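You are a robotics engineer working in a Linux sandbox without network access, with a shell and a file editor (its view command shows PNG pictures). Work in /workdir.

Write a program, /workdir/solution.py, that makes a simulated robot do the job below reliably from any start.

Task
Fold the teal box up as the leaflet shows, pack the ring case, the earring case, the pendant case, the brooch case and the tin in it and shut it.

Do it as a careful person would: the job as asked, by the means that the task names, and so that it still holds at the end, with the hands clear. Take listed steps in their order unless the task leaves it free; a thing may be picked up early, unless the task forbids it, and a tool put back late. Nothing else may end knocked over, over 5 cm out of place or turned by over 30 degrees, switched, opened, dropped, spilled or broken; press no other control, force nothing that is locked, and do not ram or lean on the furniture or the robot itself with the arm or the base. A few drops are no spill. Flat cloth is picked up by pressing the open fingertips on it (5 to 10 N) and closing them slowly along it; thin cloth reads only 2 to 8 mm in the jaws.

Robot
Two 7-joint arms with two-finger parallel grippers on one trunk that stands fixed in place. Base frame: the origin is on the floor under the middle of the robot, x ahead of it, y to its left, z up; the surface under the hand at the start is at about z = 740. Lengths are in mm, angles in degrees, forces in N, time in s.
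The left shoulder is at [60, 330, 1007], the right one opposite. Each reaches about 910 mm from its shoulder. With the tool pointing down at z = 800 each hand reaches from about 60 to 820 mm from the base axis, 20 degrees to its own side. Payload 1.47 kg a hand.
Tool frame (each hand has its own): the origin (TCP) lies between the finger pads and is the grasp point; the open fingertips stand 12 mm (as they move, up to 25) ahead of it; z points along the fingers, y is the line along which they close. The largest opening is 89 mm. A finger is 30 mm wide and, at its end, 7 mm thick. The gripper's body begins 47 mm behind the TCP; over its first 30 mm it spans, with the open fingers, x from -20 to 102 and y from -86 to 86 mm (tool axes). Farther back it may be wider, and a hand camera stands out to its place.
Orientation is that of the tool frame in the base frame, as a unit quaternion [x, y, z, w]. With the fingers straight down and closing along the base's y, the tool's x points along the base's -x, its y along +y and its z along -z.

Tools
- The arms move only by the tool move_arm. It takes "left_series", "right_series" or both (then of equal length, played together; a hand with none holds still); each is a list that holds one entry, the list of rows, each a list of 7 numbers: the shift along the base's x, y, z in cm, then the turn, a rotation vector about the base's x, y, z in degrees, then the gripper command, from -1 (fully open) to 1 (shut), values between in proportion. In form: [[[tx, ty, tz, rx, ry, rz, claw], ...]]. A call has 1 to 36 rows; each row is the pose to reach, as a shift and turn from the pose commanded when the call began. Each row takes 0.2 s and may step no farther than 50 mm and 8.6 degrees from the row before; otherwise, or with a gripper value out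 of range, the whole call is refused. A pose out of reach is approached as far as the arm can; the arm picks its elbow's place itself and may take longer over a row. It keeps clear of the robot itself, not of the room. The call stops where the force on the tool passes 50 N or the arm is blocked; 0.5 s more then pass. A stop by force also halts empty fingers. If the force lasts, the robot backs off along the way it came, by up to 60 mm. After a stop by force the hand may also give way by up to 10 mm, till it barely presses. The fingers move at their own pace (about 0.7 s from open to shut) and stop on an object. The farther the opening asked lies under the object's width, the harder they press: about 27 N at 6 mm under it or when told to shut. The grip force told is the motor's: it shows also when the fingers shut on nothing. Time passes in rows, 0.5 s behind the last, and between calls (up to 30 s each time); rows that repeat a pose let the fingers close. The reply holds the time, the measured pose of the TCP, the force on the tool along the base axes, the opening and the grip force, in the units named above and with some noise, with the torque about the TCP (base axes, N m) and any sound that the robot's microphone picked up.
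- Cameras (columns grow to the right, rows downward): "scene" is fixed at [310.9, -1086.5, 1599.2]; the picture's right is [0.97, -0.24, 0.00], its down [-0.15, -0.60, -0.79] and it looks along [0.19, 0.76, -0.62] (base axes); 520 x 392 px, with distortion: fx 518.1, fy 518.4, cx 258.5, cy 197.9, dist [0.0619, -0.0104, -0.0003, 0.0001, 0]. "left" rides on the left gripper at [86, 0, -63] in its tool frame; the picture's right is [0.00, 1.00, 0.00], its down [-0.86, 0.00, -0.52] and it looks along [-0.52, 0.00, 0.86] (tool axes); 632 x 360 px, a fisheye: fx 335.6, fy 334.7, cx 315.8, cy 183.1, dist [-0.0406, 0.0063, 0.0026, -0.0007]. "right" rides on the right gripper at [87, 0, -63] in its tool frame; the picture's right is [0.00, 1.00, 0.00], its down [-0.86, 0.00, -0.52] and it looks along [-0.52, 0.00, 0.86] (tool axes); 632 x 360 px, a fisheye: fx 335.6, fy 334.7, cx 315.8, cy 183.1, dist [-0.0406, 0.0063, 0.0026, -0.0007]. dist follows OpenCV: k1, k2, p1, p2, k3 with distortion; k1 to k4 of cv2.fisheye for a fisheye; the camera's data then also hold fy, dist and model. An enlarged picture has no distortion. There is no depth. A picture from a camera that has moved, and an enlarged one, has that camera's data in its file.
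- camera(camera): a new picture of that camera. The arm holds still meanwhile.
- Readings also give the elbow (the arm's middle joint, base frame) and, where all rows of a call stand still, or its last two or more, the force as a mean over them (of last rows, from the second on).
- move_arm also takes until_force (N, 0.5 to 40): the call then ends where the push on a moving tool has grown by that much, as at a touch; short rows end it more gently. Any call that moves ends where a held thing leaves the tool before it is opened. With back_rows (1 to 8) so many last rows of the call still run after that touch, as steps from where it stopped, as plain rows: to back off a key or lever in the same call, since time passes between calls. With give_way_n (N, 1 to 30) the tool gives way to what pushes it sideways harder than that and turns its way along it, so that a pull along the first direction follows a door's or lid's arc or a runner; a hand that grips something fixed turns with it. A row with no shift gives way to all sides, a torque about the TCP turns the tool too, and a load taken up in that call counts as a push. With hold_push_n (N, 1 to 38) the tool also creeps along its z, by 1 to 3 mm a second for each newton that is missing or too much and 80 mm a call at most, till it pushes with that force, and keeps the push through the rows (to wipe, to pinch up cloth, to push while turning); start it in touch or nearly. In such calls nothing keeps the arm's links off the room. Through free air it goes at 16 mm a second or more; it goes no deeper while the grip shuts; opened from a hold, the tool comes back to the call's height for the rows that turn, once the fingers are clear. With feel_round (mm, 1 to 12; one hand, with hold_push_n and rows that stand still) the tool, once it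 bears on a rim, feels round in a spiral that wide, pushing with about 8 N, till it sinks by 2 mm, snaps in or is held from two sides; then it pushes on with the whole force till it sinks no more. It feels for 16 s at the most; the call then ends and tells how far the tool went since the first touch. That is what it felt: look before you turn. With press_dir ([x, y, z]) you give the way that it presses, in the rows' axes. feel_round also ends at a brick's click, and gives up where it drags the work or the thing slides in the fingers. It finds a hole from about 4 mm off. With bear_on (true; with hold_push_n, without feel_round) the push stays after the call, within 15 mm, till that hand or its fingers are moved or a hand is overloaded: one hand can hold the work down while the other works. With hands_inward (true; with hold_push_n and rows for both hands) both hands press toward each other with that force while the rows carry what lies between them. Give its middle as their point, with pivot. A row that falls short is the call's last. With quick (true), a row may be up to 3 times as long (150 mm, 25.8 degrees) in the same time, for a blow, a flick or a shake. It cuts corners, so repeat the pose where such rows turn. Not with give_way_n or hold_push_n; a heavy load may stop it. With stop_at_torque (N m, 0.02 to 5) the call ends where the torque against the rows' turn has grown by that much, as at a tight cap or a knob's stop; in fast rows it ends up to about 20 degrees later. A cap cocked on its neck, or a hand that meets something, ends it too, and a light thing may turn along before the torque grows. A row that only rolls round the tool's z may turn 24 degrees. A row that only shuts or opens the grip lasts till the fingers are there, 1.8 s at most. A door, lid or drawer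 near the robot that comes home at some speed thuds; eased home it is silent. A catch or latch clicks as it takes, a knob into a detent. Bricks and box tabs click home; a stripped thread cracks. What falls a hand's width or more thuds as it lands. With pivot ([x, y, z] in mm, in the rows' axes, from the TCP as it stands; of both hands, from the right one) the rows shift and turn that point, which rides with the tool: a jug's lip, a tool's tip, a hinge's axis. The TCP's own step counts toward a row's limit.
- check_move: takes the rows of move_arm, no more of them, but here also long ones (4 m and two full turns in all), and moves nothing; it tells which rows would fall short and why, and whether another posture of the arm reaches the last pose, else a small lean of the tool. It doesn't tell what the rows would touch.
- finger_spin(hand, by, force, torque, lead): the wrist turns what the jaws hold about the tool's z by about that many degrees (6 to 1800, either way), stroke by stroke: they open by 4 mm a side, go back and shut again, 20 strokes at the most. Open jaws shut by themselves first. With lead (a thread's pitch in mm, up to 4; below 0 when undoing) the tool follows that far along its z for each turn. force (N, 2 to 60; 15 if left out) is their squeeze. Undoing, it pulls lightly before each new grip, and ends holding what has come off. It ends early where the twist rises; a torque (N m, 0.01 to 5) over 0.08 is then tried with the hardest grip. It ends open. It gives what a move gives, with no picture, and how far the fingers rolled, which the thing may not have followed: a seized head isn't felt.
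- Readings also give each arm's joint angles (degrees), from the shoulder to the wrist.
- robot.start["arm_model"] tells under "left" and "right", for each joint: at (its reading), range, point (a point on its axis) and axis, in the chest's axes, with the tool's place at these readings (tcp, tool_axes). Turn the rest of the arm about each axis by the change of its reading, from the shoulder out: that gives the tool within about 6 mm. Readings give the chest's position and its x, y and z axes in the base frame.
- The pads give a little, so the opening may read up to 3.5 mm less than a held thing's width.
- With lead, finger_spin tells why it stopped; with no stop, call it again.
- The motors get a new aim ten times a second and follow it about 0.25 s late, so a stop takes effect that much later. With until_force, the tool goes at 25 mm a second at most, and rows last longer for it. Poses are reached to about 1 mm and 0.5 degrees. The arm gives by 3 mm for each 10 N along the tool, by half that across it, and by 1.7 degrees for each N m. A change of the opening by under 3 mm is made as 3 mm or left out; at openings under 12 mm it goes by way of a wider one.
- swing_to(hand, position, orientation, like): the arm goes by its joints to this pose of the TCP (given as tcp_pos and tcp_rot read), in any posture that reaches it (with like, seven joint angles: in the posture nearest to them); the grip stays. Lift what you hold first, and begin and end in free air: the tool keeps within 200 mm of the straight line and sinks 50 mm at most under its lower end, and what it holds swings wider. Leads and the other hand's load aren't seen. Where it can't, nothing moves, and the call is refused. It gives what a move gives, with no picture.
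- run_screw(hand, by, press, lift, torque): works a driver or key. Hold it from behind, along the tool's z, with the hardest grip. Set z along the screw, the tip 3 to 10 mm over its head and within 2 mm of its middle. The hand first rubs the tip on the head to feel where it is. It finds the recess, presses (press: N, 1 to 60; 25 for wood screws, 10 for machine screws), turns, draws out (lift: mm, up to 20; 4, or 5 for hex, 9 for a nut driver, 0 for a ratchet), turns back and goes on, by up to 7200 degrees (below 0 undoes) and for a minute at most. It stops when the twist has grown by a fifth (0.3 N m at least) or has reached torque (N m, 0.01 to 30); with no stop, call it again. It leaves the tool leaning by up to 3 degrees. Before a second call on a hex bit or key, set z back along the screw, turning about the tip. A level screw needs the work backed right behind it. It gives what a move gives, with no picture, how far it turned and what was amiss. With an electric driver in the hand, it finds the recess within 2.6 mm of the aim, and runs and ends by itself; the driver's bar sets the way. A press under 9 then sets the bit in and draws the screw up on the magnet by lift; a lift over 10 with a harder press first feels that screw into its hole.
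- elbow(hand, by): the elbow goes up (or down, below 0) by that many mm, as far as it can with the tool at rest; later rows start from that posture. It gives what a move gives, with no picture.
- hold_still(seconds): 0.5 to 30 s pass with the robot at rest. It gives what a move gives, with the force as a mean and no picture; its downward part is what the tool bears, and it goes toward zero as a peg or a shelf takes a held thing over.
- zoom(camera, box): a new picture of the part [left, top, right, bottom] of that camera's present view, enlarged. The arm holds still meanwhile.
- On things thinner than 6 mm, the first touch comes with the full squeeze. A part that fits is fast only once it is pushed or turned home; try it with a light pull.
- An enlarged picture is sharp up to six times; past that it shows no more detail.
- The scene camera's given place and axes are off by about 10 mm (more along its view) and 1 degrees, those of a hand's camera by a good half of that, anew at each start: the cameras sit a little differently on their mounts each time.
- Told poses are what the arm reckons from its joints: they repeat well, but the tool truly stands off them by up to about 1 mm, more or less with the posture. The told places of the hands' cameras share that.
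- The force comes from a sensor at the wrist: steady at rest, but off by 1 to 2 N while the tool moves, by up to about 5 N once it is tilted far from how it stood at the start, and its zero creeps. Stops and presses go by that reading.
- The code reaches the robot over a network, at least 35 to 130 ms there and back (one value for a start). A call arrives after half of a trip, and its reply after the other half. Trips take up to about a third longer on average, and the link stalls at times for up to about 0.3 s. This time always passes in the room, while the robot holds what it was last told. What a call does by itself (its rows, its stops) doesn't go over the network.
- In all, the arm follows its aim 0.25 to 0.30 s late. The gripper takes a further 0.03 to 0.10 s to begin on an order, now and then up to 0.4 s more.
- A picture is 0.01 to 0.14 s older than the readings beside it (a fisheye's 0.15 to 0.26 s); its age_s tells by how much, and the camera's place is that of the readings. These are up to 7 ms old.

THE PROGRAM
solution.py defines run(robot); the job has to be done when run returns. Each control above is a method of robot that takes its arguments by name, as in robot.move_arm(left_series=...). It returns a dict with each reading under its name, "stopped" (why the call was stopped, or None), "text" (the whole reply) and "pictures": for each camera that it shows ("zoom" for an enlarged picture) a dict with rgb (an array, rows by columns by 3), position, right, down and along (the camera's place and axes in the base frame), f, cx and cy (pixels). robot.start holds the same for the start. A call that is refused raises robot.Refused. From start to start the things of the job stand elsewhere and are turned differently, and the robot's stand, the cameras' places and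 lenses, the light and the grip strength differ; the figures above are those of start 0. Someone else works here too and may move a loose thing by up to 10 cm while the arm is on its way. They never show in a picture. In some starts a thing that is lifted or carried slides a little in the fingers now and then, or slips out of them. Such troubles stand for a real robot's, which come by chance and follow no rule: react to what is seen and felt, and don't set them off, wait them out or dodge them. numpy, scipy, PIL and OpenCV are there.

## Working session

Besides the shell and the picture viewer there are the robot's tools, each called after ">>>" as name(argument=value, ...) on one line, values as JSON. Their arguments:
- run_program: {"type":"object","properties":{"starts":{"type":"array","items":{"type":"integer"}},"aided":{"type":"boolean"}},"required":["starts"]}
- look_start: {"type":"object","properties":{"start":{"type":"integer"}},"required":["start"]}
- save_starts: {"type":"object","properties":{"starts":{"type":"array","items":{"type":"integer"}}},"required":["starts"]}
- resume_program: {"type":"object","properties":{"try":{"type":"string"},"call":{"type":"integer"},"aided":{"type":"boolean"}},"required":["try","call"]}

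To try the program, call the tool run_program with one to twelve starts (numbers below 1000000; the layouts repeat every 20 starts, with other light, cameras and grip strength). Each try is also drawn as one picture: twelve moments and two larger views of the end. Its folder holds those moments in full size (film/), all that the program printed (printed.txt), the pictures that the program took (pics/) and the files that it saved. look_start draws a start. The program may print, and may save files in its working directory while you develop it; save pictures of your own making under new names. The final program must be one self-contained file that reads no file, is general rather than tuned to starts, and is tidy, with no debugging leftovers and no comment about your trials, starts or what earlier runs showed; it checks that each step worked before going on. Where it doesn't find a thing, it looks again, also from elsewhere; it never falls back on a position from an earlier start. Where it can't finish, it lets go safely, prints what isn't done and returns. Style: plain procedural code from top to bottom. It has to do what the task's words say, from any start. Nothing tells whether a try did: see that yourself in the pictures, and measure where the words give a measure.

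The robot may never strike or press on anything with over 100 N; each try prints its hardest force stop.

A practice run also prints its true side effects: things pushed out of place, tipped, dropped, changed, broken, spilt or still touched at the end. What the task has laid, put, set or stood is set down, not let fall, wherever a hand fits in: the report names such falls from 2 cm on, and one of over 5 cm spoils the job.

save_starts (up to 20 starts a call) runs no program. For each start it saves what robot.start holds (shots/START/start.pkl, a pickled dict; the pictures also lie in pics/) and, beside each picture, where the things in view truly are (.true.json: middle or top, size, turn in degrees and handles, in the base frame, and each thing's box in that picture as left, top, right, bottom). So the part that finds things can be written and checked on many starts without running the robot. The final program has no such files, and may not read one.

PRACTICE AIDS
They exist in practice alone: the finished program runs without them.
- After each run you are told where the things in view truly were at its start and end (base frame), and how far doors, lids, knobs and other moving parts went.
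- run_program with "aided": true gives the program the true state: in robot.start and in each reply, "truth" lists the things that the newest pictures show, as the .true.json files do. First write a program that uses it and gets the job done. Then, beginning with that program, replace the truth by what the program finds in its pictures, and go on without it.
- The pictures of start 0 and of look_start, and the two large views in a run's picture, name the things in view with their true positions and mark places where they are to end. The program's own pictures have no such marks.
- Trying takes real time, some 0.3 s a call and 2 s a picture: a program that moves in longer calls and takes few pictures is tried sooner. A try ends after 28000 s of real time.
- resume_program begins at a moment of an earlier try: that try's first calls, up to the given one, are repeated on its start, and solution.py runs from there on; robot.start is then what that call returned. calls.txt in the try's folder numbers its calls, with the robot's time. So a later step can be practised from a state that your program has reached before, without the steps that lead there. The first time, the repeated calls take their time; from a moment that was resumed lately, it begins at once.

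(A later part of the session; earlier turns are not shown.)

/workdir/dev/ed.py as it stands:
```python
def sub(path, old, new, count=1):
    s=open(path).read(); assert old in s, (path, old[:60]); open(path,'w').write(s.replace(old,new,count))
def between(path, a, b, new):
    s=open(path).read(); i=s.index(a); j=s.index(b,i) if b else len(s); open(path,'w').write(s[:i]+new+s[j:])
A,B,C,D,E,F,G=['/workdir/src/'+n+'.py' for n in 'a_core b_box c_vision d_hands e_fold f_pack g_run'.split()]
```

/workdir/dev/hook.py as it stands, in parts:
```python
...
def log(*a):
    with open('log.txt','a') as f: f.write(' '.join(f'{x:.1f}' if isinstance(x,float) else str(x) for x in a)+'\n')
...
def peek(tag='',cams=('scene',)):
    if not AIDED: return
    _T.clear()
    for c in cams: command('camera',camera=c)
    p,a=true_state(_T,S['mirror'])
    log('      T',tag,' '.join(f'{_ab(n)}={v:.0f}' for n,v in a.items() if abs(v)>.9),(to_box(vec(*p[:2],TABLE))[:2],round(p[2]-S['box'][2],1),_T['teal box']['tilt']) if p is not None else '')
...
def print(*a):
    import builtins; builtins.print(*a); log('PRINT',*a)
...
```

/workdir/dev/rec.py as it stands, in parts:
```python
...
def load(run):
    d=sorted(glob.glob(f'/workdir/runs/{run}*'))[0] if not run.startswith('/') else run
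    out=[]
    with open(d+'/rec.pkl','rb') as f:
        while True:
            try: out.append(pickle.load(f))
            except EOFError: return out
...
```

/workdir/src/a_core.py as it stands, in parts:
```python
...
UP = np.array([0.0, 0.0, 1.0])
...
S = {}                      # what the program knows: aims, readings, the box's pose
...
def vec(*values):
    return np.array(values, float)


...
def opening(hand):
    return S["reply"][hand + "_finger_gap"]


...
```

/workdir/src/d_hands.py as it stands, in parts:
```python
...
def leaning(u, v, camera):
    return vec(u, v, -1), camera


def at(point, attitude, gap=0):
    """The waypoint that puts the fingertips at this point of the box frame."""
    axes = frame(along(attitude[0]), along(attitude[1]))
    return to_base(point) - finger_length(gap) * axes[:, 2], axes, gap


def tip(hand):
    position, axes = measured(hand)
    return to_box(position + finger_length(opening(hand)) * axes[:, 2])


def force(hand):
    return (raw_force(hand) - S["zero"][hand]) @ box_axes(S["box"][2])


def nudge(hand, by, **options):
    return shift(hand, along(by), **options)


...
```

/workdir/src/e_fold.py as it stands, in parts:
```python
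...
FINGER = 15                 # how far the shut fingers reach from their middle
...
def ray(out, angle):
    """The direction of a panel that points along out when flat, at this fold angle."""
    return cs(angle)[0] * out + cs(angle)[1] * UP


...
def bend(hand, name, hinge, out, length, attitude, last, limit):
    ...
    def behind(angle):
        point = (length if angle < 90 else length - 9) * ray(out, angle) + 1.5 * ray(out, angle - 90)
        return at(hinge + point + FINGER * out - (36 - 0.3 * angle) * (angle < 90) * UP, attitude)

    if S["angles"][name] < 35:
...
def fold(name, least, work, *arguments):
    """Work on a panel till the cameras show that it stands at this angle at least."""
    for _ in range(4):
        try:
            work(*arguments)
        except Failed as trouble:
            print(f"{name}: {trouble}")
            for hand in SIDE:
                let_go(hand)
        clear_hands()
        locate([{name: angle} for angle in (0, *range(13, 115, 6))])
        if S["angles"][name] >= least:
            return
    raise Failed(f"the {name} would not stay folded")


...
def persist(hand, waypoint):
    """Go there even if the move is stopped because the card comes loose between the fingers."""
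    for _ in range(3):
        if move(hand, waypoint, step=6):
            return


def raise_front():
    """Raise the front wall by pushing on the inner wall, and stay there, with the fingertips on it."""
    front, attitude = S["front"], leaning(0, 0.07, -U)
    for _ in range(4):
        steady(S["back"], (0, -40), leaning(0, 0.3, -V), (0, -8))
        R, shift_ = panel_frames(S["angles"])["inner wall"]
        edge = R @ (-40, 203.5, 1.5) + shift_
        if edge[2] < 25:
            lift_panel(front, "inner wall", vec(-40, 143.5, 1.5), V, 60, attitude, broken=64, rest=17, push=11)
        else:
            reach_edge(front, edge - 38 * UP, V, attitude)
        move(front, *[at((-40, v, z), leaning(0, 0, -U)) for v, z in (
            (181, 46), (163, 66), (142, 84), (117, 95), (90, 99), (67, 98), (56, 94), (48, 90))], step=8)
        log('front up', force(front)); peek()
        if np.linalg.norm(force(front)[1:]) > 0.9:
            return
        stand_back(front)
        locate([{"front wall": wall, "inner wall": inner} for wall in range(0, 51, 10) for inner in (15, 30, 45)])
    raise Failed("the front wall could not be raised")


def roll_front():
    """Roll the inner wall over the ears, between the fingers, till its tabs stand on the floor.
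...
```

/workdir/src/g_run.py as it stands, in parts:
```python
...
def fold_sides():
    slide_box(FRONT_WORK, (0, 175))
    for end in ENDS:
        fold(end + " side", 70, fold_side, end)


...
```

```bash
cd /workdir; dev/L 069 170 | grep -v '^    share' | cut -c1-110 | tail -16; ls runs/069_start40/pics | grep png | tail -20; python3 - <<'P'
from PIL import Image
import glob
f=sorted(glob.glob('/workdir/runs/069_start40/pics/*left.png'))[-6:]
im=Image.new('RGB',(632*2,360*3))
for i,p in enumerate(f): im.paste(Image.open(p),((i%2)*632,(i//2)*360))
im.save('/workdir/v/m.png')
P
```

```text
front up [0.3 1.5 1.5]
      T  fw=91 wt=10 iw=47 fs=74 fbe=76 ns=77 nfe=92 nbe=77 (array([-0.3,  0.7]), np.float64(-0.2), 0)
roll 45 80 [-39.9  69.7  82.2] 53.6 [-0.9 -0.3  3.8]
      T  fw=92 wt=13 iw=55 fs=74 ffe=99 fbe=76 ns=77 nfe=98 nbe=77 (array([-0.3,  0.7]), np.float64(-0.2), 0)
roll 44 68 [-39.7  66.3  74.3] 54.7 [-2.4 -2.7 10.7]
      T  fw=89 wt=10 iw=69 fs=75 ffe=95 fbe=76 ns=77 nfe=90 nbe=77 (array([-0.3,  0.7]), np.float64(-0.2), 0)
roll 45 57 [-39.6  69.3  60.7] 55.2 [-0.2 -2.4  6.8]
      T  fw=83 wt=11 iw=76 fs=76 ffe=88 fbe=76 ns=77 nfe=88 nbe=77 (array([-0.3,  0.7]), np.float64(-0.2), 0)
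roll 47 49 [-38.6  69.4  54.3] 49.9 [0.  0.2 8. ]
      T  fw=84 wt=10 iw=79 fs=76 ffe=90 fbe=76 ns=77 nfe=88 nbe=77 (array([-0.3,  0.7]), np.float64(-0.2), 0)
   call 276 t 451.2 stopped in row 4 (left hand): the held thing left the tool;  []
roll 49 41 [-38.5  69.4  42.2] 43.5 [1.3 0.5 4.6]
      T  fw=89 wt=8 iw=71 fs=77 ffe=91 fbe=76 ns=77 nfe=90 nbe=77 (array([-0.3,  0.7]), np.float64(-0.2), 0)
roll 52 34 [-38.   71.1  38.7] 38.4 [-2.1  4.7 12.2]
      T  fw=91 wt=8 iw=75 fs=77 ffe=93 fbe=76 ns=77 nfe=92 nbe=77 (array([-0.3,  0.7]), np.float64(-0.2), 0)
MARK end call 285 t 456.3 [18, 20, 11, 120, -6, 40, -145] [20, 31, 10, 113, 20, 28, 100]
271_right.png
303_scene.png
305_scene.png
306_left.png
307_right.png
309_scene.png
310_left.png
311_right.png
313_scene.png
314_left.png
315_right.png
317_scene.png
318_left.png
319_right.png
323_scene.png
324_left.png
325_right.png
327_scene.png
328_left.png
329_right.png
```

View /workdir/v/m.png

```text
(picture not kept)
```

```bash
cd /workdir; python3 - <<'P'
exec(open('dev/ed.py').read())
between(E,'def roll_front():','    for _ in range(8):\n        nudge(front, (0.6','''def roll_front():
    """Roll the inner wall over the ears, between the fingers, till its tabs stand on the floor.
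    While it lies level the hand leans, or the inner finger would curl under the load."""
    front = S["front"]
    for inner, z, gap, lean in ((46, 82, 54, 0), (45, 76, 53, 22), (44, 66, 52, 22), (45, 56, 50, 22), (47, 48, 45, 18), (49, 41, 40, 12),
                                (52, 34, 35, 6), (57, 28, 29, 0), (64, 22, 21, 0), (70, 15, 15, 0), (73, 8, 12, 0)):
        middle = vec(-40, inner, z) + gap / 2 * ray(V, -lean)
        persist(front, at(middle, leaning(0, -np.tan(np.radians(lean)), -U), gap))
        log('roll', inner, z, tip(front) - middle, opening(front), force(front)); peek()
''')
P
dev/B 066_start40 229 'raise_front()
roll_front()
lock_front()'
```

```text
(no output)
```

>>> resume_program(try="066_start40", call=229, aided=true)

```text
start 40: the program ran to its end; ended at 453 s after 43 calls; force stops 1, the hardest at 55 N; side effects: order box is still touched; order box inner is still touched; picture: runs/070_start40/film.png
truly, at the start (base frame, mm): teal box middle [536.0, 15.0, 741.0], turned 177.0 degrees; ring case middle [496.0, 320.0, 756.0], turned 15.0 degrees; teal box inside top [536.0, 14.0, 743.0], turned 177.0 degrees; earring case middle [749.0, 296.0, 753.0], turned 25.0 degrees; pendant case middle [498.0, 411.0, 753.0], turned 91.0 degrees; brooch case middle [573.0, -449.0, 754.0], turned -118.0 degrees; tin middle [664.0, -342.0, 752.0], turned 113.0 degrees; teal box inner wall middle [544.0, 190.0, 741.0], turned to -0.0 degrees (shut 90.0, open 0.0); teal box wall top middle [542.0, 158.0, 741.0], turned to -0.0 degrees (shut 90.0, open 0.0); teal box right front ear middle [410.0, 129.0, 741.0], turned to -0.0 degrees (shut 90.0, open 0.0); teal box front wall middle [541.0, 126.0, 741.0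], turned to -0.0 degrees (shut 90.0, open 0.0); teal box right lid wing middle [407.0, -199.0, 741.0], turned to 0.0 degrees (shut 90.0, open 0.0); teal box right back ear middle [401.0, -86.0, 741.0], turned to 0.0 degrees (shut 90.0, open 0.0); teal box lid middle [526.0, -201.0, 741.0], turned to 0.0 degrees (shut 90.0, open 0.0); teal box back wall middle [531.0, -95.0, 741.0], turned to -0.0 degrees (shut 90.0, open 0.0); teal box right side middle [405.0, 21.0, 741.0], turned to 0.0 degrees (shut 90.0, open 0.0)
truly, at the end (base frame, mm): teal box middle [542.0, 18.0, 741.0], turned -179.0 degrees; ring case middle [496.0, 320.0, 756.0], turned 15.0 degrees; teal box inside top [542.0, 16.0, 743.0], turned -179.0 degrees; earring case middle [749.0, 296.0, 753.0], turned 25.0 degrees; pendant case middle [498.0, 411.0, 753.0], turned 91.0 degrees; brooch case middle [573.0, -449.0, 754.0], turned -118.0 degrees; tin middle [664.0, -342.0, 752.0], turned 113.0 degrees; teal box wall top middle [540.0, 96.0, 803.0], turned to 10.1 degrees (shut 90.0, open 0.0); teal box inner wall middle [541.0, 67.0, 804.0], turned to 82.8 degrees (shut 90.0, open 0.0); teal box right front ear middle [462.0, 88.0, 775.0], turned to 101.1 degrees (shut 90.0, open 0.0); teal box front wall middle [540.0, 98.0, 771.0], turned to 92.2 degrees (shut 90.0, open 0.0); teal box back wall middle [545.0, -93.0, 741.0], turned to 0.0 degrees (shut 90.0, open 0.0); teal box right back ear middle [466.0, -69.0, 775.0], turned to 76.8 degrees (shut 90.0, open 0.0); teal box left back ear middle [623.0, -65.0, 775.0], turned to 76.4 degrees (shut 90.0, open 0.0); teal box right side middle [435.0, 15.0, 770.0], turned to 79.1 degrees (shut 90.0, open 0.0); teal box left side middle [649.0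, 20.0, 770.0], turned to 79.0 degrees (shut 90.0, open 0.0)
truly, parts that move: teal box inner wall turns from 90 (shut) to 0 (open) degrees: -0 at the start, -0 to 83.3 on the way, 82.8 at the end; teal box wall top turns from 90 (shut) to 0 (open) degrees: -0 at the start, -0 to 12.5 on the way, 10.1 at the end; teal box right front ear turns from 90 (shut) to 0 (open) degrees: -0 at the start, -0 to 104 on the way, 101.1 at the end; teal box front wall turns from 90 (shut) to 0 (open) degrees: -0 at the start, -0 to 93.2 on the way, 92.2 at the end; teal box right lid wing turns from 90 (shut) to 0 (open) degrees: 0 at the start, 0 to 0 on the way, 0 at the end; teal box right back ear turns from 90 (shut) to 0 (open) degrees: 0 at the start, 0 to 77 on the way, 76.8 at the end; teal box lid turns from 90 (shut) to 0 (open) degrees: 0 at the start, 0 to 0 on the way, -0 at the end; teal box back wall turns from 90 (shut) to 0 (open) degrees: -0 at the start, -0 to -0 on the way, 0 at the end
```

```bash
cd /workdir; dev/L 070 170 | grep -v '^    share' | cut -c1-90 | tail -60
```

```text
=== 070_start40
  carry 64 13.8 2.9 [-41.6 174.7  55.1]
  carry 60 3.2 2.4 [-40.2 184.7  32.5]
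front up [0.3 1.5 1.5]
      T  fw=91 wt=10 iw=47 fs=74 fbe=76 ns=77 nfe=92 nbe=77 (array([-0.3,  0.7]), np.float
roll 46 82 [-0.1 -1.4  1.6] 54.4 [ 0.2 -0.6  3.6]
      T  fw=91 wt=12 iw=54 fs=74 fbe=76 ns=77 nfe=93 nbe=77 (array([-0.3,  0.7]), np.float
roll 45 76 [ 0.8 -0.3  2.2] 52.5 [ 0.3 -0.5  4.4]
      T  fw=92 wt=12 iw=58 fs=75 fbe=76 ns=77 nfe=97 nbe=77 (array([-0.3,  0.7]), np.float
roll 44 66 [ 1.  -1.3  6. ] 53.1 [-3.7  0.4 13.6]
      T  fw=93 wt=11 iw=66 fs=76 fbe=76 ns=77 nfe=103 nbe=77 (array([-0.3,  0.7]), np.floa
roll 45 56 [ 1.1 -2.6 10.9] 52.8 [-7.1  1.8 23.6]
      T  fw=93 wt=11 iw=73 fs=77 fbe=76 ns=77 nfe=104 nbe=77 (array([-0.3,  0.7]), np.floa
roll 47 48 [ 1.5 -6.1 15.7] 49.3 [-9.7 -0.8 31.4]
      T  fw=93 wt=10 iw=78 fs=78 fbe=76 ns=78 nfe=104 nbe=77 (array([-0.3,  0.7]), np.floa
roll 49 41 [ 1.4 -8.5 20.8] 43.5 [-12.3  -0.5  38.7]
      T  fw=93 wt=9 iw=83 fs=79 fbe=76 ns=79 nfe=103 nbe=77 (array([-0.3,  0.7]), np.float
   call 272 t 452.8 stopped in row 2 (left hand): the force on the tool passed i []
~~~~~~~~~~^^
  File "solution.py", line 979, in roll_front
    persist(front, at(middle, leaning(0, -np.tan(np.radians(lean)), -U), gap))
    ~~~~~~~^^^^^^^^^^^^^^^^^^^^^^^^^^^^^^^^^^^^^^^^^^^^^^^^^^^^^^^^^^^^^^^^^^^
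  File "solution.py", line 947, in persist
    if move(hand, waypoint, step=6):
       ~~~~^^^^^^^^^^^^^^^^^^^^^^^^
  File "solution.py", line 165, in move
    return move_hands({hand: waypoints}, **options)
  File "solution.py", line 159, in move_hands
    if not ran_through(reply, paths.keys()):
           ~~~~~~~~~~~^^^^^^^^^^^^^^^^^^^^^
  File "solution.py", line 140, in ran_through
    raise Failed("the arm ran into something")
<run_path>.Failed: the arm ran into something

MARK end call 272 t 452.8 [-6, 18, 33, 125, 2, 34, -156] [20, 31, 10, 114, 20, 28, 100]
```

```bash
cd /workdir; for r in runs/058_start{22,25,31,36}; do grep -B14 'MARK fold_front_wall' $r/log.txt | grep LOC | tail -1 | sed 's/.*\] //' ; done; git -C /workdir log --oneline 2>/dev/null | head -3; grep -n "pulled the side" -A2 runs/058_start22/solution.py 2>/dev/null; ls runs/058_start22; dev/B 066_start40 229 'peek("start", ("scene",front,back))
for su in (1,-1):
    attitude = leaning(0.1 * su, -0.3, V)
    travel(front, at((su*140,40,HOVER),attitude))
    lower(front, at((su*140,40,30),attitude))
    for u in (120,116,112,109,106):
        move(front, at((su*u,40,30),attitude)); log("nudge",u,tip(front),force(front)); peek("",("scene",back))
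        if abs(force(front)[0])>9: break
    move(front, at((su*121,40,30),attitude),at((su*128,40,30),attitude),at((su*140,40,30),attitude)); peek("free",("scene",back))
    nudge(front,90*UP)
raise_front()
roll_front()'
```

```text
fs=86/86 ffe=78/79 fbe=78/79 ns=84/83 nfe=77/78 nbe=80/78
fs=85/86 ffe=78/78 fbe=78/81 ns=82/68 nfe=75/78 nbe=76/73
fs=85/84 ffe=77/77 fbe=76/78 ns=82/81 nfe=82/78 nbe=76/80
fs=85/85 ffe=78/79 fbe=80/79 ns=84/82 nfe=77/78 nbe=78/80
calls.txt
film
film.png
log.txt
pics
printed.txt
rec.pkl
solution.py
state103.pkl
state154.pkl
state211.pkl
state221.pkl
state231.pkl
state258.pkl
state268.pkl
state29.pkl
state323.pkl
state356.pkl
state365.pkl
state384.pkl
state401.pkl
state437.pkl
state470.pkl
state501.pkl
state555.pkl
state595.pkl
state598.pkl
state614.pkl
state630.pkl
state646.pkl
state664.pkl
state686.pkl
state749.pkl
```

>>> resume_program(try="066_start40", call=229, aided=true)

```text
start 40: the program ran to its end; ended at 507 s after 97 calls; force stops 0; side effects: order box is still touched; order box front is still touched; order box inner is still touched; picture: runs/071_start40/film.png
truly, at the start (base frame, mm): teal box middle [536.0, 15.0, 741.0], turned 177.0 degrees; ring case middle [496.0, 320.0, 756.0], turned 15.0 degrees; teal box inside top [536.0, 14.0, 743.0], turned 177.0 degrees; earring case middle [749.0, 296.0, 753.0], turned 25.0 degrees; pendant case middle [498.0, 411.0, 753.0], turned 91.0 degrees; brooch case middle [573.0, -449.0, 754.0], turned -118.0 degrees; tin middle [664.0, -342.0, 752.0], turned 113.0 degrees; teal box inner wall middle [544.0, 190.0, 741.0], turned to -0.0 degrees (shut 90.0, open 0.0); teal box wall top middle [542.0, 158.0, 741.0], turned to -0.0 degrees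 (shut 90.0, open 0.0); teal box right front ear middle [410.0, 129.0, 741.0], turned to -0.0 degrees (shut 90.0, open 0.0); teal box front wall middle [541.0, 126.0, 741.0], turned to -0.0 degrees (shut 90.0, open 0.0); teal box right lid wing middle [407.0, -199.0, 741.0], turned to 0.0 degrees (shut 90.0, open 0.0); teal box right back ear middle [401.0, -86.0, 741.0], turned to 0.0 degrees (shut 90.0, open 0.0); teal box lid middle [526.0, -201.0, 741.0], turned to 0.0 degrees (shut 90.0, open 0.0); teal box back wall middle [531.0, -95.0, 741.0], turned to -0.0 degrees (shut 90.0, open 0.0); teal box right side middle [405.0, 21.0, 741.0], turned to 0.0 degrees (shut 90.0, open 0.0)
truly, at the end (base frame, mm): teal box middle [537.0, 22.0, 741.0], turned -178.0 degrees; ring case middle [496.0, 320.0, 756.0], turned 15.0 degrees; teal box inside top [537.0, 21.0, 743.0], turned -178.0 degrees; earring case middle [749.0, 296.0, 753.0], turned 25.0 degrees; pendant case middle [498.0, 411.0, 753.0], turned 91.0 degrees; brooch case middle [573.0, -449.0, 754.0], turned -118.0 degrees; tin middle [664.0, -342.0, 752.0], turned 113.0 degrees; teal box right front ear middle [460.0, 97.0, 772.0], turned to 89.9 degrees (shut 90.0, open 0.0); teal box front wall middle [533.0, 104.0, 771.0], turned to 90.4 degrees (shut 90.0, open 0.0); teal box inner wall middle [534.0, 96.0, 775.0], turned to 120.2 degrees (shut 90.0, open 0.0); teal box wall top middle [533.0, 100.0, 801.0], turned to 55.7 degrees (shut 90.0, open 0.0); teal box back wall middle [542.0, -88.0, 741.0], turned to 0.0 degrees (shut 90.0, open 0.0); teal box left back ear middle [614.0, -60.0, 772.0], turned to 76.5 degrees (shut 90.0, open 0.0); teal box right back ear middle [467.0, -66.0, 772.0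], turned to 76.9 degrees (shut 90.0, open 0.0); teal box right side middle [434.0, 18.0, 771.0], turned to 87.7 degrees (shut 90.0, open 0.0); teal box left side middle [639.0, 27.0, 771.0], turned to 87.7 degrees (shut 90.0, open 0.0)
truly, parts that move: teal box inner wall turns from 90 (shut) to 0 (open) degrees: -0 at the start, -0 to 120.5 on the way, 120.2 at the end; teal box wall top turns from 90 (shut) to 0 (open) degrees: -0 at the start, -0 to 55.7 on the way, 55.7 at the end; teal box right front ear turns from 90 (shut) to 0 (open) degrees: -0 at the start, -0 to 95.9 on the way, 89.9 at the end; teal box front wall turns from 90 (shut) to 0 (open) degrees: -0 at the start, -0 to 91.6 on the way, 90.4 at the end; teal box right lid wing turns from 90 (shut) to 0 (open) degrees: 0 at the start, 0 to 0 on the way, 0 at the end; teal box right back ear turns from 90 (shut) to 0 (open) degrees: 0 at the start, 0 to 77 on the way, 76.9 at the end; teal box lid turns from 90 (shut) to 0 (open) degrees: 0 at the start, 0 to 0 on the way, -0 at the end; teal box back wall turns from 90 (shut) to 0 (open) degrees: -0 at the start, -0 to -0 on the way, 0 at the end
```

```bash
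cd /workdir; dev/L 071 170 | grep -v '^    share' | cut -c1-80 | tail -70
```

```text
=== 071_start40
      T start fs=78 ffe=76 fbe=76 ns=82 nfe=77 nbe=77 (array([-0.2,  0.8]), np.f
nudge 120 [119.9  39.7  30. ] [ 0.7  0.4 -0.2]
      T  fs=89 ffe=76 fbe=76 ns=82 nfe=77 nbe=77 (array([-0.1,  0.9]), np.float6
nudge 116 [116.8  40.5  29.9] [ 3.4 -0.2 -1.2]
      T  fs=92 ffe=76 fbe=76 ns=82 nfe=77 nbe=77 (array([-0.3,  0.9]), np.float6
nudge 112 [115.4  41.9  30.9] [ 6.7  0.2 -1.8]
      T  fs=92 ffe=76 fbe=76 ns=82 nfe=77 nbe=77 (array([-1.1,  1.6]), np.float6
nudge 109 [113.9  43.   31.3] [ 8.9  1.3 -1.2]
      T  fs=92 ffe=76 fbe=76 ns=82 nfe=77 nbe=77 (array([-2.5,  2.2]), np.float6
nudge 106 [112.4  44.1  31.7] [10.3  1.6 -1.3]
      T  fs=92 ffe=76 fbe=76 ns=82 nfe=77 nbe=77 (array([-3.7,  2.6]), np.float6
      T free fs=78 ffe=76 fbe=76 ns=82 nfe=77 nbe=77 (array([-3.8,  2.7]), np.fl
nudge 120 [-121.9   39.7   29.7] [-4.8 -0.1  1.7]
      T  fs=78 ffe=76 fbe=76 ns=92 nfe=77 nbe=77 (array([-3.5,  2.8]), np.float6
nudge 116 [-121.3   40.3   29.5] [-11.6   2.1   5.3]
      T  fs=78 ffe=76 fbe=76 ns=92 nfe=77 nbe=77 (array([-2.9,  2.8]), np.float6
      T free fs=78 ffe=76 fbe=76 ns=82 nfe=77 nbe=77 (array([-2.9,  2.8]), np.fl
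  carry 64 11.4 2.6 [-41.3 175.7  55.3]
  carry 60 3.9 2.5 [-39.1 181.2  34.1]
front up [-0.4  1.3  2.2]
      T  fw=91 wt=12 iw=44 fs=74 fbe=76 ns=77 nfe=93 nbe=77 (array([-2.9,  1.2])
roll 46 82 [ 0.1 -1.4  2. ] 54.4 [-0.3 -0.3  4.2]
      T  fw=92 wt=14 iw=51 fs=74 fbe=76 ns=77 nfe=96 nbe=77 (array([-2.9,  1.2])
roll 45 76 [ 0.8 -0.5  2.5] 52.8 [-0.  -1.2  5.7]
      T  fw=91 wt=15 iw=56 fs=75 fbe=76 ns=77 nfe=95 nbe=77 (array([-2.9,  1.2])
roll 44 66 [ 0.7 -1.2  6.5] 53.1 [-4.4  1.3 15. ]
      T  fw=92 wt=12 iw=67 fs=75 fbe=76 ns=77 nfe=95 nbe=77 (array([-2.9,  1.2])
roll 45 56 [ 0.9 -2.4  9.7] 52.8 [-6.9  0.4 22.4]
      T  fw=92 wt=11 iw=78 fs=77 fbe=76 ns=78 nfe=95 nbe=77 (array([-2.9,  1.2])
roll 47 48 [ 1.4 -5.9 14.5] 48.8 [-8.3 -1.2 29.1]
      T  fw=92 wt=11 iw=82 fs=78 fbe=76 ns=78 nfe=95 nbe=77 (array([-2.9,  1.4])
roll 49 41 [ 1.1 -6.8 18.1] 42.9 [-11.7   0.8  35.6]
      T  fw=91 wt=10 iw=88 fs=80 fbe=76 ns=79 nfe=94 nbe=77 (array([-2.9,  1.4])
roll 52 34 [ 1.1 -5.5 20.9] 38.4 [-14.4   5.4  41.9]
      T  fw=91 wt=8 iw=100 fs=82 fbe=76 ns=80 nfe=92 nbe=77 (array([-2.9,  1.4])
roll 57 28 [ 1.2 -5.8 20.3] 35.5 [-12.1   4.3  38.1]
      T  fw=90 wt=12 iw=107 fs=82 fbe=76 ns=82 nfe=91 nbe=77 (array([-2.9,  1.4]
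roll 64 22 [ 1.2 -6.9 19.8] 32.3 [-13.2   0.7  38.1]
      T  fw=90 wt=20 iw=111 fs=83 fbe=76 ns=83 nfe=90 nbe=77 (array([-2.9,  1.4]
roll 70 15 [ 1.2 -6.9 19.9] 27.2 [-13.6   1.1  40. ]
      T  fw=89 wt=33 iw=114 ffe=90 fbe=76 ns=85 nfe=90 nbe=77 (array([-2.9,  1.4
roll 73 8 [ 3.6 -3.9 14.4] 17.6 [-8.6  1.4 33.2]
      T  fw=90 wt=53 iw=119 ffe=90 fbe=76 ns=87 nfe=90 nbe=77 (array([-2.7,  1.3
   call 322 t 501.3 stopped in row 3 (left hand): the held thing left the tool; 
sink [-46.1  77.8   6.5] 13.1 [ 0.9  0.7 -0. ]
sink [-46.1  77.7   6.4] 13.1 [-2.   2.2  3.8]
sink [-45.9  77.8   6.1] 13.1 [-1.1  2.1  4.8]
sink [-46.1  77.9   4.8] 12.8 [0.1 1.8 4.9]
MARK end call 326 t 506.5 [6, 24, 22, 124, -16, 35, -138] [20, 31, 10, 113, 20, 
```

```bash
cd /workdir; for r in runs/05[78]_start* runs/066*; do echo -n "$(basename $r): "; python3 - $r <<'P'
import sys,re
L=open(sys.argv[1]+'/log.txt').read().split('MARK fold_ears')[0]
for sec in L.split('MARK fold_side ')[1:]:
    o=[l.split(None,1)[1] for l in sec.split('\n') if l.startswith('  over')]
    loc=[l for l in sec.split('\n') if 'LOC' in l]
    k='fs' if sec.startswith('far') else 'ns'
    m=re.findall(k+r'=(\S+)',loc[-1]) if loc else ''
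    print(k,re.sub(' +',' ',o[0]) if o else '', '..', re.sub(' +',' ',o[-1]) if o else '',m,end=' | ')
print()
P
done 2>&1 | cut -c1-260
```

```text
057_start32: fs 147 138.3 [ 2.3 -0.5 5.3] .. 162 146.4 [ 0.8 0.6 11.9] ['85/84'] | ns 147 141.0 [-5.2 -0.9 5.1] .. 156 147.7 [-6.9 -2.8 9.4] ['84/82'] | 
057_start33: fs 147 138.9 [ 3.4 -0. 4.4] .. 159 145.9 [ 1.5 2.3 10.7] ['83/83'] | ns  ..  [] | ns 147 140.9 [-6.3 0.7 5.2] .. 156 147.3 [-9. -0.3 8.7] ['84/79'] | 
057_start34: fs 147 137.6 [ 2.8 -0.4 5. ] .. 162 146.2 [ 2.2 0.4 11.5] ['85/84'] | ns 147 139.8 [-6.4 -1.3 4.4] .. 156 146.4 [-8. -2.9 8.9] ['84/82'] | 
057_start37: fs 147 138.8 [ 2.8 -0.1 4.9] .. 162 146.8 [ 1.9 0.2 11.2] ['85/82'] | ns 147 141.0 [-5.4 -0.7 4.4] .. 156 147.6 [-7.2 -2.6 8.9] ['84/82'] | 
058_start22: fs 147 138.3 [ 3.5 -0.5 4.9] .. 162 146.3 [ 2.5 0.5 11.4] ['85/84'] | ns 147 140.0 [-5.2 -1.9 5.5] .. 156 146.6 [-6.3 -3.2 9.9] ['84/81'] | 
058_start25: fs 147 138.5 [ 3.8 -1.1 3.7] .. 162 146.6 [ 1.5 0.4 11.7] ['84/84'] | ns 147 140.9 [-5.3 -1.1 6.2] .. 153 145.7 [-6.3 -2.1 8.6] ['82/77'] | 
058_start31: fs 147 139.0 [2.9 0.9 4.9] .. 159 146.5 [ 2. 2.8 11.5] ['84/82'] | ns 147 140.5 [-5.5 0.1 4.4] .. 153 145.7 [-7.6 -1.2 7.8] ['81/78'] | 
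058_start34: fs 147 138.3 [3. 0.9 4.9] .. 162 146.3 [ 1.3 0.8 12.1] ['85/84'] | ns 147 139.5 [-6. -0.2 4.5] .. 156 146.2 [-8.1 -2. 8.7] ['83/82'] | 
058_start36: fs 147 137.8 [2.8 0.7 5.4] .. 159 146.1 [ 0.9 1.3 11.9] ['84/82'] | ns 147 140.9 [-4.3 -2.7 5.2] .. 156 147.3 [-5.3 -4.9 9.5] ['83/82'] | 
058_start38: fs 147 138.5 [ 4. -0.6 4.3] .. 162 146.5 [ 1. 0.3 12.5] ['84/82'] | ns 147 138.4 [-4.5 -0.4 5. ] .. 159 147.2 [-6.3 -3.1 11.2] ['85/77'] | 
066_start40: fs 147 142.6 [ 0. -0.1 0.1] .. 150 146.4 [ 0.2 -0.1 0.1]  | fs 147 138.5 [-5.5 2.3 10.4] .. 153 141.0 [-7.4 3.9 14. ]  | ns 147 141.0 [-2.1 -0. 4.7] .. 156 148.0 [-3.5 -1.4 9.4]  | 
066_start43: fs 147 140.0 [2.7 0. 4.4] .. 159 146.3 [ 1.7 1.2 11.3]  | ns 147 142.7 [-0. -0. -0.] .. 150 145.6 [-0.1 0. -0.1]  | ns 147 142.8 [-0.1 0. -0. ] .. 150 145.9 [-0. 0. -0.2]  | ns 147 142.9 [ 0. -0. 0.] .. 150 146.1 [ 0.1 -0. -0. ]  | ns 147 143.0 [0
066_start55: fs 147 140.5 [1.6 0.1 4.7] .. 156 145.8 [1.6 0.3 8.3]  | ns 147 141.7 [-3.5 0.1 4.7] .. 153 145.6 [-4.6 -0.7 6.5]  | 
```

```bash
cd /workdir; python3 - <<'P'
exec(open('dev/ed.py').read())
sub(E,"(67, 98), (56, 94), (48, 90))","(65, 98), (53, 96), (44, 94), (40, 93))")
sub(E,"""((46, 82, 54, 0), (45, 76, 53, 22), (44, 66, 52, 22), (45, 56, 50, 22), (47, 48, 45, 18), (49, 41, 40, 12),
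                                (52, 34, 35, 6),""","""((41, 81, 57, 0), (38, 76, 60, 22), (37, 66, 59, 22), (38, 56, 57, 22), (41, 48, 52, 18), (45, 41, 45, 12),
                                (51, 34, 36, 6),""")
sub(E,'''        point = (length if angle < 90 else length - 9) * ray(out, angle) + 1.5 * ray(out, angle - 90)
        return at(hinge + point + FINGER * out - (36 - 0.3 * angle) * (angle < 90) * UP, attitude)
''','''        overlap = (9 + max(125 - angle, 0) / 8) * ray(out, max(angle, 90))
        return at(hinge + length * ray(out, angle) + 1.5 * ray(out, angle - 90) - overlap + FINGER * out, attitude)
''')
sub(E,'''    """Work on a panel till the cameras show that it stands at this angle at least."""
    for _ in range(4):''','''    """Work on a panel till the cameras show that it stands at about this angle."""
    for attempt in range(4):''')
sub(E,'if S["angles"][name] >= least:','if S["angles"][name] >= least - 3 * attempt:')
sub(G,'fold(end + " side", 70,','fold(end + " side", 78,')
P
dev/B 066_start40 229 'raise_front()
roll_front()
lock_front()'
```

```text
(no output)
```

>>> resume_program(try="066_start40", call=229, aided=true)

```text
start 40: the program ran to its end; ended at 452 s after 43 calls; force stops 1, the hardest at 53 N; side effects: order box is still touched; order box front is still touched; order box inner is still touched; picture: runs/072_start40/film.png
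truly, at the start (base frame, mm): teal box middle [536.0, 15.0, 741.0], turned 177.0 degrees; ring case middle [496.0, 320.0, 756.0], turned 15.0 degrees; teal box inside top [536.0, 14.0, 743.0], turned 177.0 degrees; earring case middle [749.0, 296.0, 753.0], turned 25.0 degrees; pendant case middle [498.0, 411.0, 753.0], turned 91.0 degrees; brooch case middle [573.0, -449.0, 754.0], turned -118.0 degrees; tin middle [664.0, -342.0, 752.0], turned 113.0 degrees; teal box inner wall middle [544.0, 190.0, 741.0], turned to -0.0 degrees (shut 90.0, open 0.0); teal box wall top middle [542.0, 158.0, 741.0], turned to -0.0 degrees (shut 90.0, open 0.0); teal box right front ear middle [410.0, 129.0, 741.0], turned to -0.0 degrees (shut 90.0, open 0.0); teal box front wall middle [541.0, 126.0, 741.0], turned to -0.0 degrees (shut 90.0, open 0.0); teal box right lid wing middle [407.0, -199.0, 741.0], turned to 0.0 degrees (shut 90.0, open 0.0); teal box right back ear middle [401.0, -86.0, 741.0], turned to 0.0 degrees (shut 90.0, open 0.0); teal box lid middle [526.0, -201.0, 741.0], turned to 0.0 degrees (shut 90.0, open 0.0); teal box back wall middle [531.0, -95.0, 741.0], turned to -0.0 degrees (shut 90.0, open 0.0); teal box right side middle [405.0, 21.0, 741.0], turned to 0.0 degrees (shut 90.0, open 0.0)
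truly, at the end (base frame, mm): teal box middle [542.0, 18.0, 741.0], turned -179.0 degrees; ring case middle [496.0, 320.0, 756.0], turned 15.0 degrees; teal box inside top [542.0, 16.0, 743.0], turned -179.0 degrees; earring case middle [749.0, 296.0, 753.0], turned 25.0 degrees; pendant case middle [498.0, 411.0, 753.0], turned 91.0 degrees; brooch case middle [573.0, -449.0, 754.0], turned -118.0 degrees; tin middle [664.0, -342.0, 752.0], turned 113.0 degrees; teal box wall top middle [540.0, 97.0, 803.0], turned to 6.2 degrees (shut 90.0, open 0.0); teal box inner wall middle [541.0, 69.0, 800.0], turned to 95.7 degrees (shut 90.0, open 0.0); teal box right front ear middle [463.0, 90.0, 775.0], turned to 98.9 degrees (shut 90.0, open 0.0); teal box front wall middle [540.0, 99.0, 771.0], turned to 91.6 degrees (shut 90.0, open 0.0); teal box back wall middle [544.0, -93.0, 741.0], turned to 0.0 degrees (shut 90.0, open 0.0); teal box left back ear middle [621.0, -66.0, 774.0], turned to 76.4 degrees (shut 90.0, open 0.0); teal box right back ear middle [466.0, -69.0, 774.0], turned to 76.8 degrees (shut 90.0, open 0.0); teal box right side middle [436.0, 16.0, 770.0], turned to 81.3 degrees (shut 90.0, open 0.0); teal box left side middle [648.0, 20.0, 770.0], turned to 81.3 degrees (shut 90.0, open 0.0)
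truly, parts that move: teal box inner wall turns from 90 (shut) to 0 (open) degrees: -0 at the start, -0 to 95.7 on the way, 95.7 at the end; teal box wall top turns from 90 (shut) to 0 (open) degrees: -0 at the start, -0 to 12.2 on the way, 6.2 at the end; teal box right front ear turns from 90 (shut) to 0 (open) degrees: -0 at the start, -0 to 102.6 on the way, 98.9 at the end; teal box front wall turns from 90 (shut) to 0 (open) degrees: -0 at the start, -0 to 93 on the way, 91.6 at the end; teal box right lid wing turns from 90 (shut) to 0 (open) degrees: 0 at the start, 0 to 0 on the way, 0 at the end; teal box right back ear turns from 90 (shut) to 0 (open) degrees: 0 at the start, 0 to 77 on the way, 76.8 at the end; teal box lid turns from 90 (shut) to 0 (open) degrees: 0 at the start, 0 to 0 on the way, -0 at the end; teal box back wall turns from 90 (shut) to 0 (open) degrees: -0 at the start, -0 to -0 on the way, 0 at the end
```

```bash
cd /workdir; dev/L 072 170 | grep -v '^    share' | cut -c1-80 | tail -70
```

```text
=== 072_start40
  carry 64 13.7 2.9 [-41.6 175.1  54.8]
  carry 60 3.7 2.2 [-40.2 183.9  33.9]
front up [0.1 1.8 1.2]
      T  fw=92 wt=10 iw=46 fs=74 fbe=76 ns=77 nfe=99 nbe=77 (array([-0.4,  0.3])
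roll 41 81 [ 0.4 -1.8  2.4] 57.6 [-0.7 -0.9  3.9]
      T  fw=90 wt=12 iw=59 fs=74 fbe=76 ns=77 nfe=91 nbe=77 (array([-0.4,  0.3])
roll 38 76 [ 0.3 -0.3  1.9] 60.8 [-0.6 -0.7  4.8]
      T  fw=92 wt=12 iw=62 fs=75 fbe=76 ns=77 nfe=96 nbe=77 (array([-0.4,  0.3])
roll 37 66 [ 0.8 -2.4  5.8] 59.5 [-3.7 -0.5 12.6]
      T  fw=93 wt=10 iw=70 fs=76 fbe=76 ns=77 nfe=102 nbe=77 (array([-0.4,  0.3]
roll 38 56 [ 0.8 -2.9 10. ] 59.2 [-7.4  0.8 20.7]
      T  fw=93 wt=10 iw=77 fs=77 fbe=76 ns=77 nfe=102 nbe=77 (array([-0.4,  0.5]
roll 41 48 [ 0.8 -5.8 14.3] 55.2 [-9.4 -0.3 28.8]
      T  fw=93 wt=10 iw=81 fs=78 fbe=76 ns=78 nfe=102 nbe=77 (array([-0.4,  0.5]
roll 45 41 [ 0.9 -8.9 19.2] 47.7 [-12.3  -1.1  36. ]
      T  fw=92 wt=9 iw=85 fs=79 fbe=76 ns=79 nfe=102 nbe=77 (array([-0.4,  0.5])
roll 51 34 [ 1.1 -9.8 23.5] 44.8 [-13.8  -0.4  41.2]
      T  fw=92 wt=5 iw=94 fs=80 fbe=76 ns=80 nfe=100 nbe=77 (array([-0.4,  0.5])
   call 272 t 452.4 stopped in row 3 (left hand): the force on the tool passed i
~~~~~~~~~~^^
  File "solution.py", line 979, in roll_front
    persist(front, at(middle, leaning(0, -np.tan(np.radians(lean)), -U), gap))
    ~~~~~~~^^^^^^^^^^^^^^^^^^^^^^^^^^^^^^^^^^^^^^^^^^^^^^^^^^^^^^^^^^^^^^^^^^^
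  File "solution.py", line 947, in persist
    if move(hand, waypoint, step=6):
       ~~~~^^^^^^^^^^^^^^^^^^^^^^^^
  File "solution.py", line 165, in move
    return move_hands({hand: waypoints}, **options)
  File "solution.py", line 159, in move_hands
    if not ran_through(reply, paths.keys()):
           ~~~~~~~~~~~^^^^^^^^^^^^^^^^^^^^^
  File "solution.py", line 140, in ran_through
    raise Failed("the arm ran into something")
<run_path>.Failed: the arm ran into something

MARK end call 272 t 452.4 [4, 19, 25, 121, -7, 39, -146] [20, 31, 10, 114, 20, 2
```

```bash
cd /workdir; python3 - <<'P'
exec(open('dev/ed.py').read())
sub(E,"""((41, 81, 57, 0), (38, 76, 60, 22), (37, 66, 59, 22), (38, 56, 57, 22), (41, 48, 52, 18), (45, 41, 45, 12),
                                (51, 34, 36, 6), (57, 28, 29, 0),""","""((43, 81, 55, 0), (44, 76, 54, 22), (45, 66, 51, 22), (46, 56, 48, 22), (48, 48, 44, 18), (51, 41, 39, 12),
                                (54, 34, 33, 6), (58, 28, 28, 0),""")
P
dev/B 066_start40 229 'raise_front()
roll_front()
lock_front()'
```

```text
(no output)
```

>>> resume_program(try="066_start40", call=229, aided=true)

```text
start 40: the program ran to its end; ended at 502 s after 89 calls; force stops 0; side effects: order box is still touched; order box roll is still touched; order box inner is still touched; picture: runs/073_start40/film.png
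truly, at the start (base frame, mm): teal box middle [536.0, 15.0, 741.0], turned 177.0 degrees; ring case middle [496.0, 320.0, 756.0], turned 15.0 degrees; teal box inside top [536.0, 14.0, 743.0], turned 177.0 degrees; earring case middle [749.0, 296.0, 753.0], turned 25.0 degrees; pendant case middle [498.0, 411.0, 753.0], turned 91.0 degrees; brooch case middle [573.0, -449.0, 754.0], turned -118.0 degrees; tin middle [664.0, -342.0, 752.0], turned 113.0 degrees; teal box inner wall middle [544.0, 190.0, 741.0], turned to -0.0 degrees (shut 90.0, open 0.0); teal box wall top middle [542.0, 158.0, 741.0], turned to -0.0 degrees (shut 90.0, open 0.0); teal box right front ear middle [410.0, 129.0, 741.0], turned to -0.0 degrees (shut 90.0, open 0.0); teal box front wall middle [541.0, 126.0, 741.0], turned to -0.0 degrees (shut 90.0, open 0.0); teal box right lid wing middle [407.0, -199.0, 741.0], turned to 0.0 degrees (shut 90.0, open 0.0); teal box right back ear middle [401.0, -86.0, 741.0], turned to 0.0 degrees (shut 90.0, open 0.0); teal box lid middle [526.0, -201.0, 741.0], turned to 0.0 degrees (shut 90.0, open 0.0); teal box back wall middle [531.0, -95.0, 741.0], turned to -0.0 degrees (shut 90.0, open 0.0); teal box right side middle [405.0, 21.0, 741.0], turned to 0.0 degrees (shut 90.0, open 0.0)
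truly, at the end (base frame, mm): teal box middle [540.0, 22.0, 741.0], turned -178.0 degrees; ring case middle [496.0, 320.0, 756.0], turned 15.0 degrees; teal box inside top [540.0, 20.0, 743.0], turned -178.0 degrees; earring case middle [749.0, 296.0, 753.0], turned 25.0 degrees; pendant case middle [498.0, 411.0, 753.0], turned 91.0 degrees; brooch case middle [573.0, -449.0, 754.0], turned -118.0 degrees; tin middle [664.0, -342.0, 752.0], turned 113.0 degrees; teal box front wall middle [538.0, 103.0, 771.0], turned to 89.6 degrees (shut 90.0, open 0.0); teal box inner wall middle [538.0, 97.0, 771.0], turned to 91.1 degrees (shut 90.0, open 0.0); teal box wall top middle [538.0, 100.0, 800.0], turned to 89.2 degrees (shut 90.0, open 0.0); teal box right front ear middle [466.0, 98.0, 771.0], turned to 89.6 degrees (shut 90.0, open 0.0); teal box back wall middle [543.0, -89.0, 741.0], turned to 0.0 degrees (shut 90.0, open 0.0); teal box left back ear middle [616.0, -62.0, 771.0], turned to 76.5 degrees (shut 90.0, open 0.0); teal box right back ear middle [469.0, -65.0, 771.0], turned to 76.9 degrees (shut 90.0, open 0.0); teal box left front ear middle [611.0, 102.0, 771.0], turned to 89.6 degrees (shut 90.0, open 0.0); teal box left side middle [642.0, 24.0, 771.0], turned to 89.2 degrees (shut 90.0, open 0.0)
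truly, parts that move: teal box inner wall turns from 90 (shut) to 0 (open) degrees: -0 at the start, -0 to 121.9 on the way, 91.1 at the end; teal box wall top turns from 90 (shut) to 0 (open) degrees: -0 at the start, -0 to 89.2 on the way, 89.2 at the end; teal box right front ear turns from 90 (shut) to 0 (open) degrees: -0 at the start, -0 to 99.3 on the way, 89.6 at the end; teal box front wall turns from 90 (shut) to 0 (open) degrees: -0 at the start, -0 to 92.3 on the way, 89.6 at the end; teal box right lid wing turns from 90 (shut) to 0 (open) degrees: 0 at the start, 0 to 0 on the way, 0 at the end; teal box right back ear turns from 90 (shut) to 0 (open) degrees: 0 at the start, 0 to 77 on the way, 76.9 at the end; teal box lid turns from 90 (shut) to 0 (open) degrees: 0 at the start, 0 to 0 on the way, -0 at the end; teal box back wall turns from 90 (shut) to 0 (open) degrees: -0 at the start, -0 to -0 on the way, 0 at the end
```

```bash
cd /workdir; dev/L 073 170 | grep -v '^    share' | cut -c1-80 | tail -70
```

```text
=== 073_start40
  carry 64 13.7 2.9 [-41.6 175.1  54.8]
  carry 60 3.7 2.2 [-40.2 183.9  33.9]
front up [0.2 1.9 1.3]
      T  fw=92 wt=10 iw=46 fs=74 fbe=76 ns=77 nfe=99 nbe=77 (array([-0.4,  0.3])
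roll 43 81 [ 0.4 -1.8  2.3] 55.7 [ 0.  -0.9  3.7]
      T  fw=90 wt=12 iw=58 fs=74 fbe=76 ns=77 nfe=91 nbe=77 (array([-0.4,  0.3])
roll 44 76 [ 0.4 -0.7  2. ] 53.6 [ 0.1 -0.9  4.8]
      T  fw=90 wt=12 iw=61 fs=75 fbe=76 ns=77 nfe=92 nbe=77 (array([-0.4,  0.3])
roll 45 66 [ 0.9 -2.8  6.7] 52.0 [-3.5 -0.7 13. ]
      T  fw=91 wt=10 iw=70 fs=76 fbe=76 ns=77 nfe=92 nbe=77 (array([-0.4,  0.5])
roll 46 56 [ 1.1 -3.8 10.9] 49.9 [-6.9  0.5 22.7]
      T  fw=91 wt=9 iw=78 fs=77 fbe=76 ns=78 nfe=92 nbe=77 (array([-0.4,  0.5]),
roll 48 48 [ 1.1 -5.7 14.3] 46.7 [-9.4  0.3 29.4]
      T  fw=91 wt=9 iw=84 fs=78 fbe=76 ns=78 nfe=92 nbe=77 (array([-0.4,  0.5]),
roll 51 41 [ 1.1 -7.9 18.9] 41.6 [-11.5  -0.   35.5]
      T  fw=91 wt=8 iw=90 fs=80 fbe=76 ns=79 nfe=92 nbe=77 (array([-0.4,  0.5]),
roll 54 34 [ 1.2 -7.4 22.2] 39.2 [-14.2   3.2  41.4]
      T  fw=91 wt=6 iw=98 fs=81 fbe=76 ns=79 nfe=91 nbe=77 (array([-0.4,  0.5]),
roll 58 28 [ 1.1 -7.9 23.2] 38.4 [-15.1   4.1  43.1]
      T  fw=90 wt=9 iw=104 fs=83 fbe=76 ns=80 nfe=91 nbe=77 (array([-0.4,  0.5])
roll 64 22 [ 1.4 -9.2 23. ] 36.0 [-14.2   0.1  41.6]
      T  fw=90 wt=14 iw=109 fs=82 fbe=76 ns=82 nfe=91 nbe=77 (array([-0.4,  0.5]
roll 70 15 [ 1.6 -9.2 22.2] 31.2 [-14.5   0.5  42.9]
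      T  fw=89 wt=26 iw=112 fs=84 fbe=76 ns=84 nfe=90 nbe=77 (array([-0.4,  0.5]
roll 73 8 [ 2.6 -7.1 19.5] 24.0 [-12.7   1.7  40.8]
      T  fw=89 wt=42 iw=114 fs=86 fbe=76 ns=86 nfe=90 nbe=77 (array([-0.4,  0.5]
sink [-39.5  76.6  18.2] 14.4 [ 5.4 -0.  23.3]
   call 281 t 460.2 stopped in row 1 (left hand): the held thing left the tool; 
sink [-45.1  77.6   8.2] 12.0 [ 0.1  0.7 -0.7]
sink [-45.1  77.7   8.2] 12.0 [0.6 0.8 1.3]
sink [-44.9  78.    7.2] 12.0 [-1.2  2.   4.9]
sink [-44.8  77.8   6. ] 11.5 [-0.1  1.4  4.7]
sink [-44.7  77.9   5.4] 11.5 [-0.5  1.5  6. ]
sink [-44.8  78.2   2.8] 11.5 [-0.2  2.3  5.1]
MARK lock_front  call 287 t 467.9 [7, 24, 21, 123, -15, 35, -139] [20, 31, 10, 1
press [-39.8  82.4  28. ] 15.7 [-1.4 -7.1  3.8]
      T  fw=90 wt=59 iw=120 fs=88 ffe=90 fbe=76 nfe=90 nbe=77 (array([-0.2,  0.9
press [-39.9  82.7  18.7] 15.7 [-0.8 -9.4 15.2]
      T  fw=90 wt=61 iw=118 fs=88 ffe=90 fbe=76 nfe=90 nbe=77 (array([-0.2,  0.9
   call 304 t 488.3  ['heard: click, click']
press [-38.6  82.4  14.9] 15.7 [ 0.2 -8.9 25.9]
      T  fw=90 wt=80 iw=100 fs=89 ffe=90 fbe=76 nfe=90 nbe=77 (array([-0.2,  0.9
home [-38.2  81.1  13.7] 14.7 [-2.4  1.2 32.7]
      T  fw=90 wt=85 iw=95 fs=89 ffe=91 fbe=76 nfe=91 nbe=77 (array([-0.2,  0.9]
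home [-37.1  80.6  12.2] 14.7 [-1.1  0.9 41.4]
      T  fw=90 wt=89 iw=91 fs=89 ffe=90 fbe=76 nfe=90 nbe=77 (array([-0.2,  0.9]
home [-37.9  81.7  13.1] 14.7 [ 0.8 -0.7 32.2]
      T  fw=90 wt=89 iw=91 fs=89 ffe=90 fbe=76 nfe=90 nbe=77 (array([-0.2,  0.9]
MARK end call 318 t 501.4 [3, 53, 25, 77, -3, 87, -153] [19, 31, 10, 114, 20, 28
```

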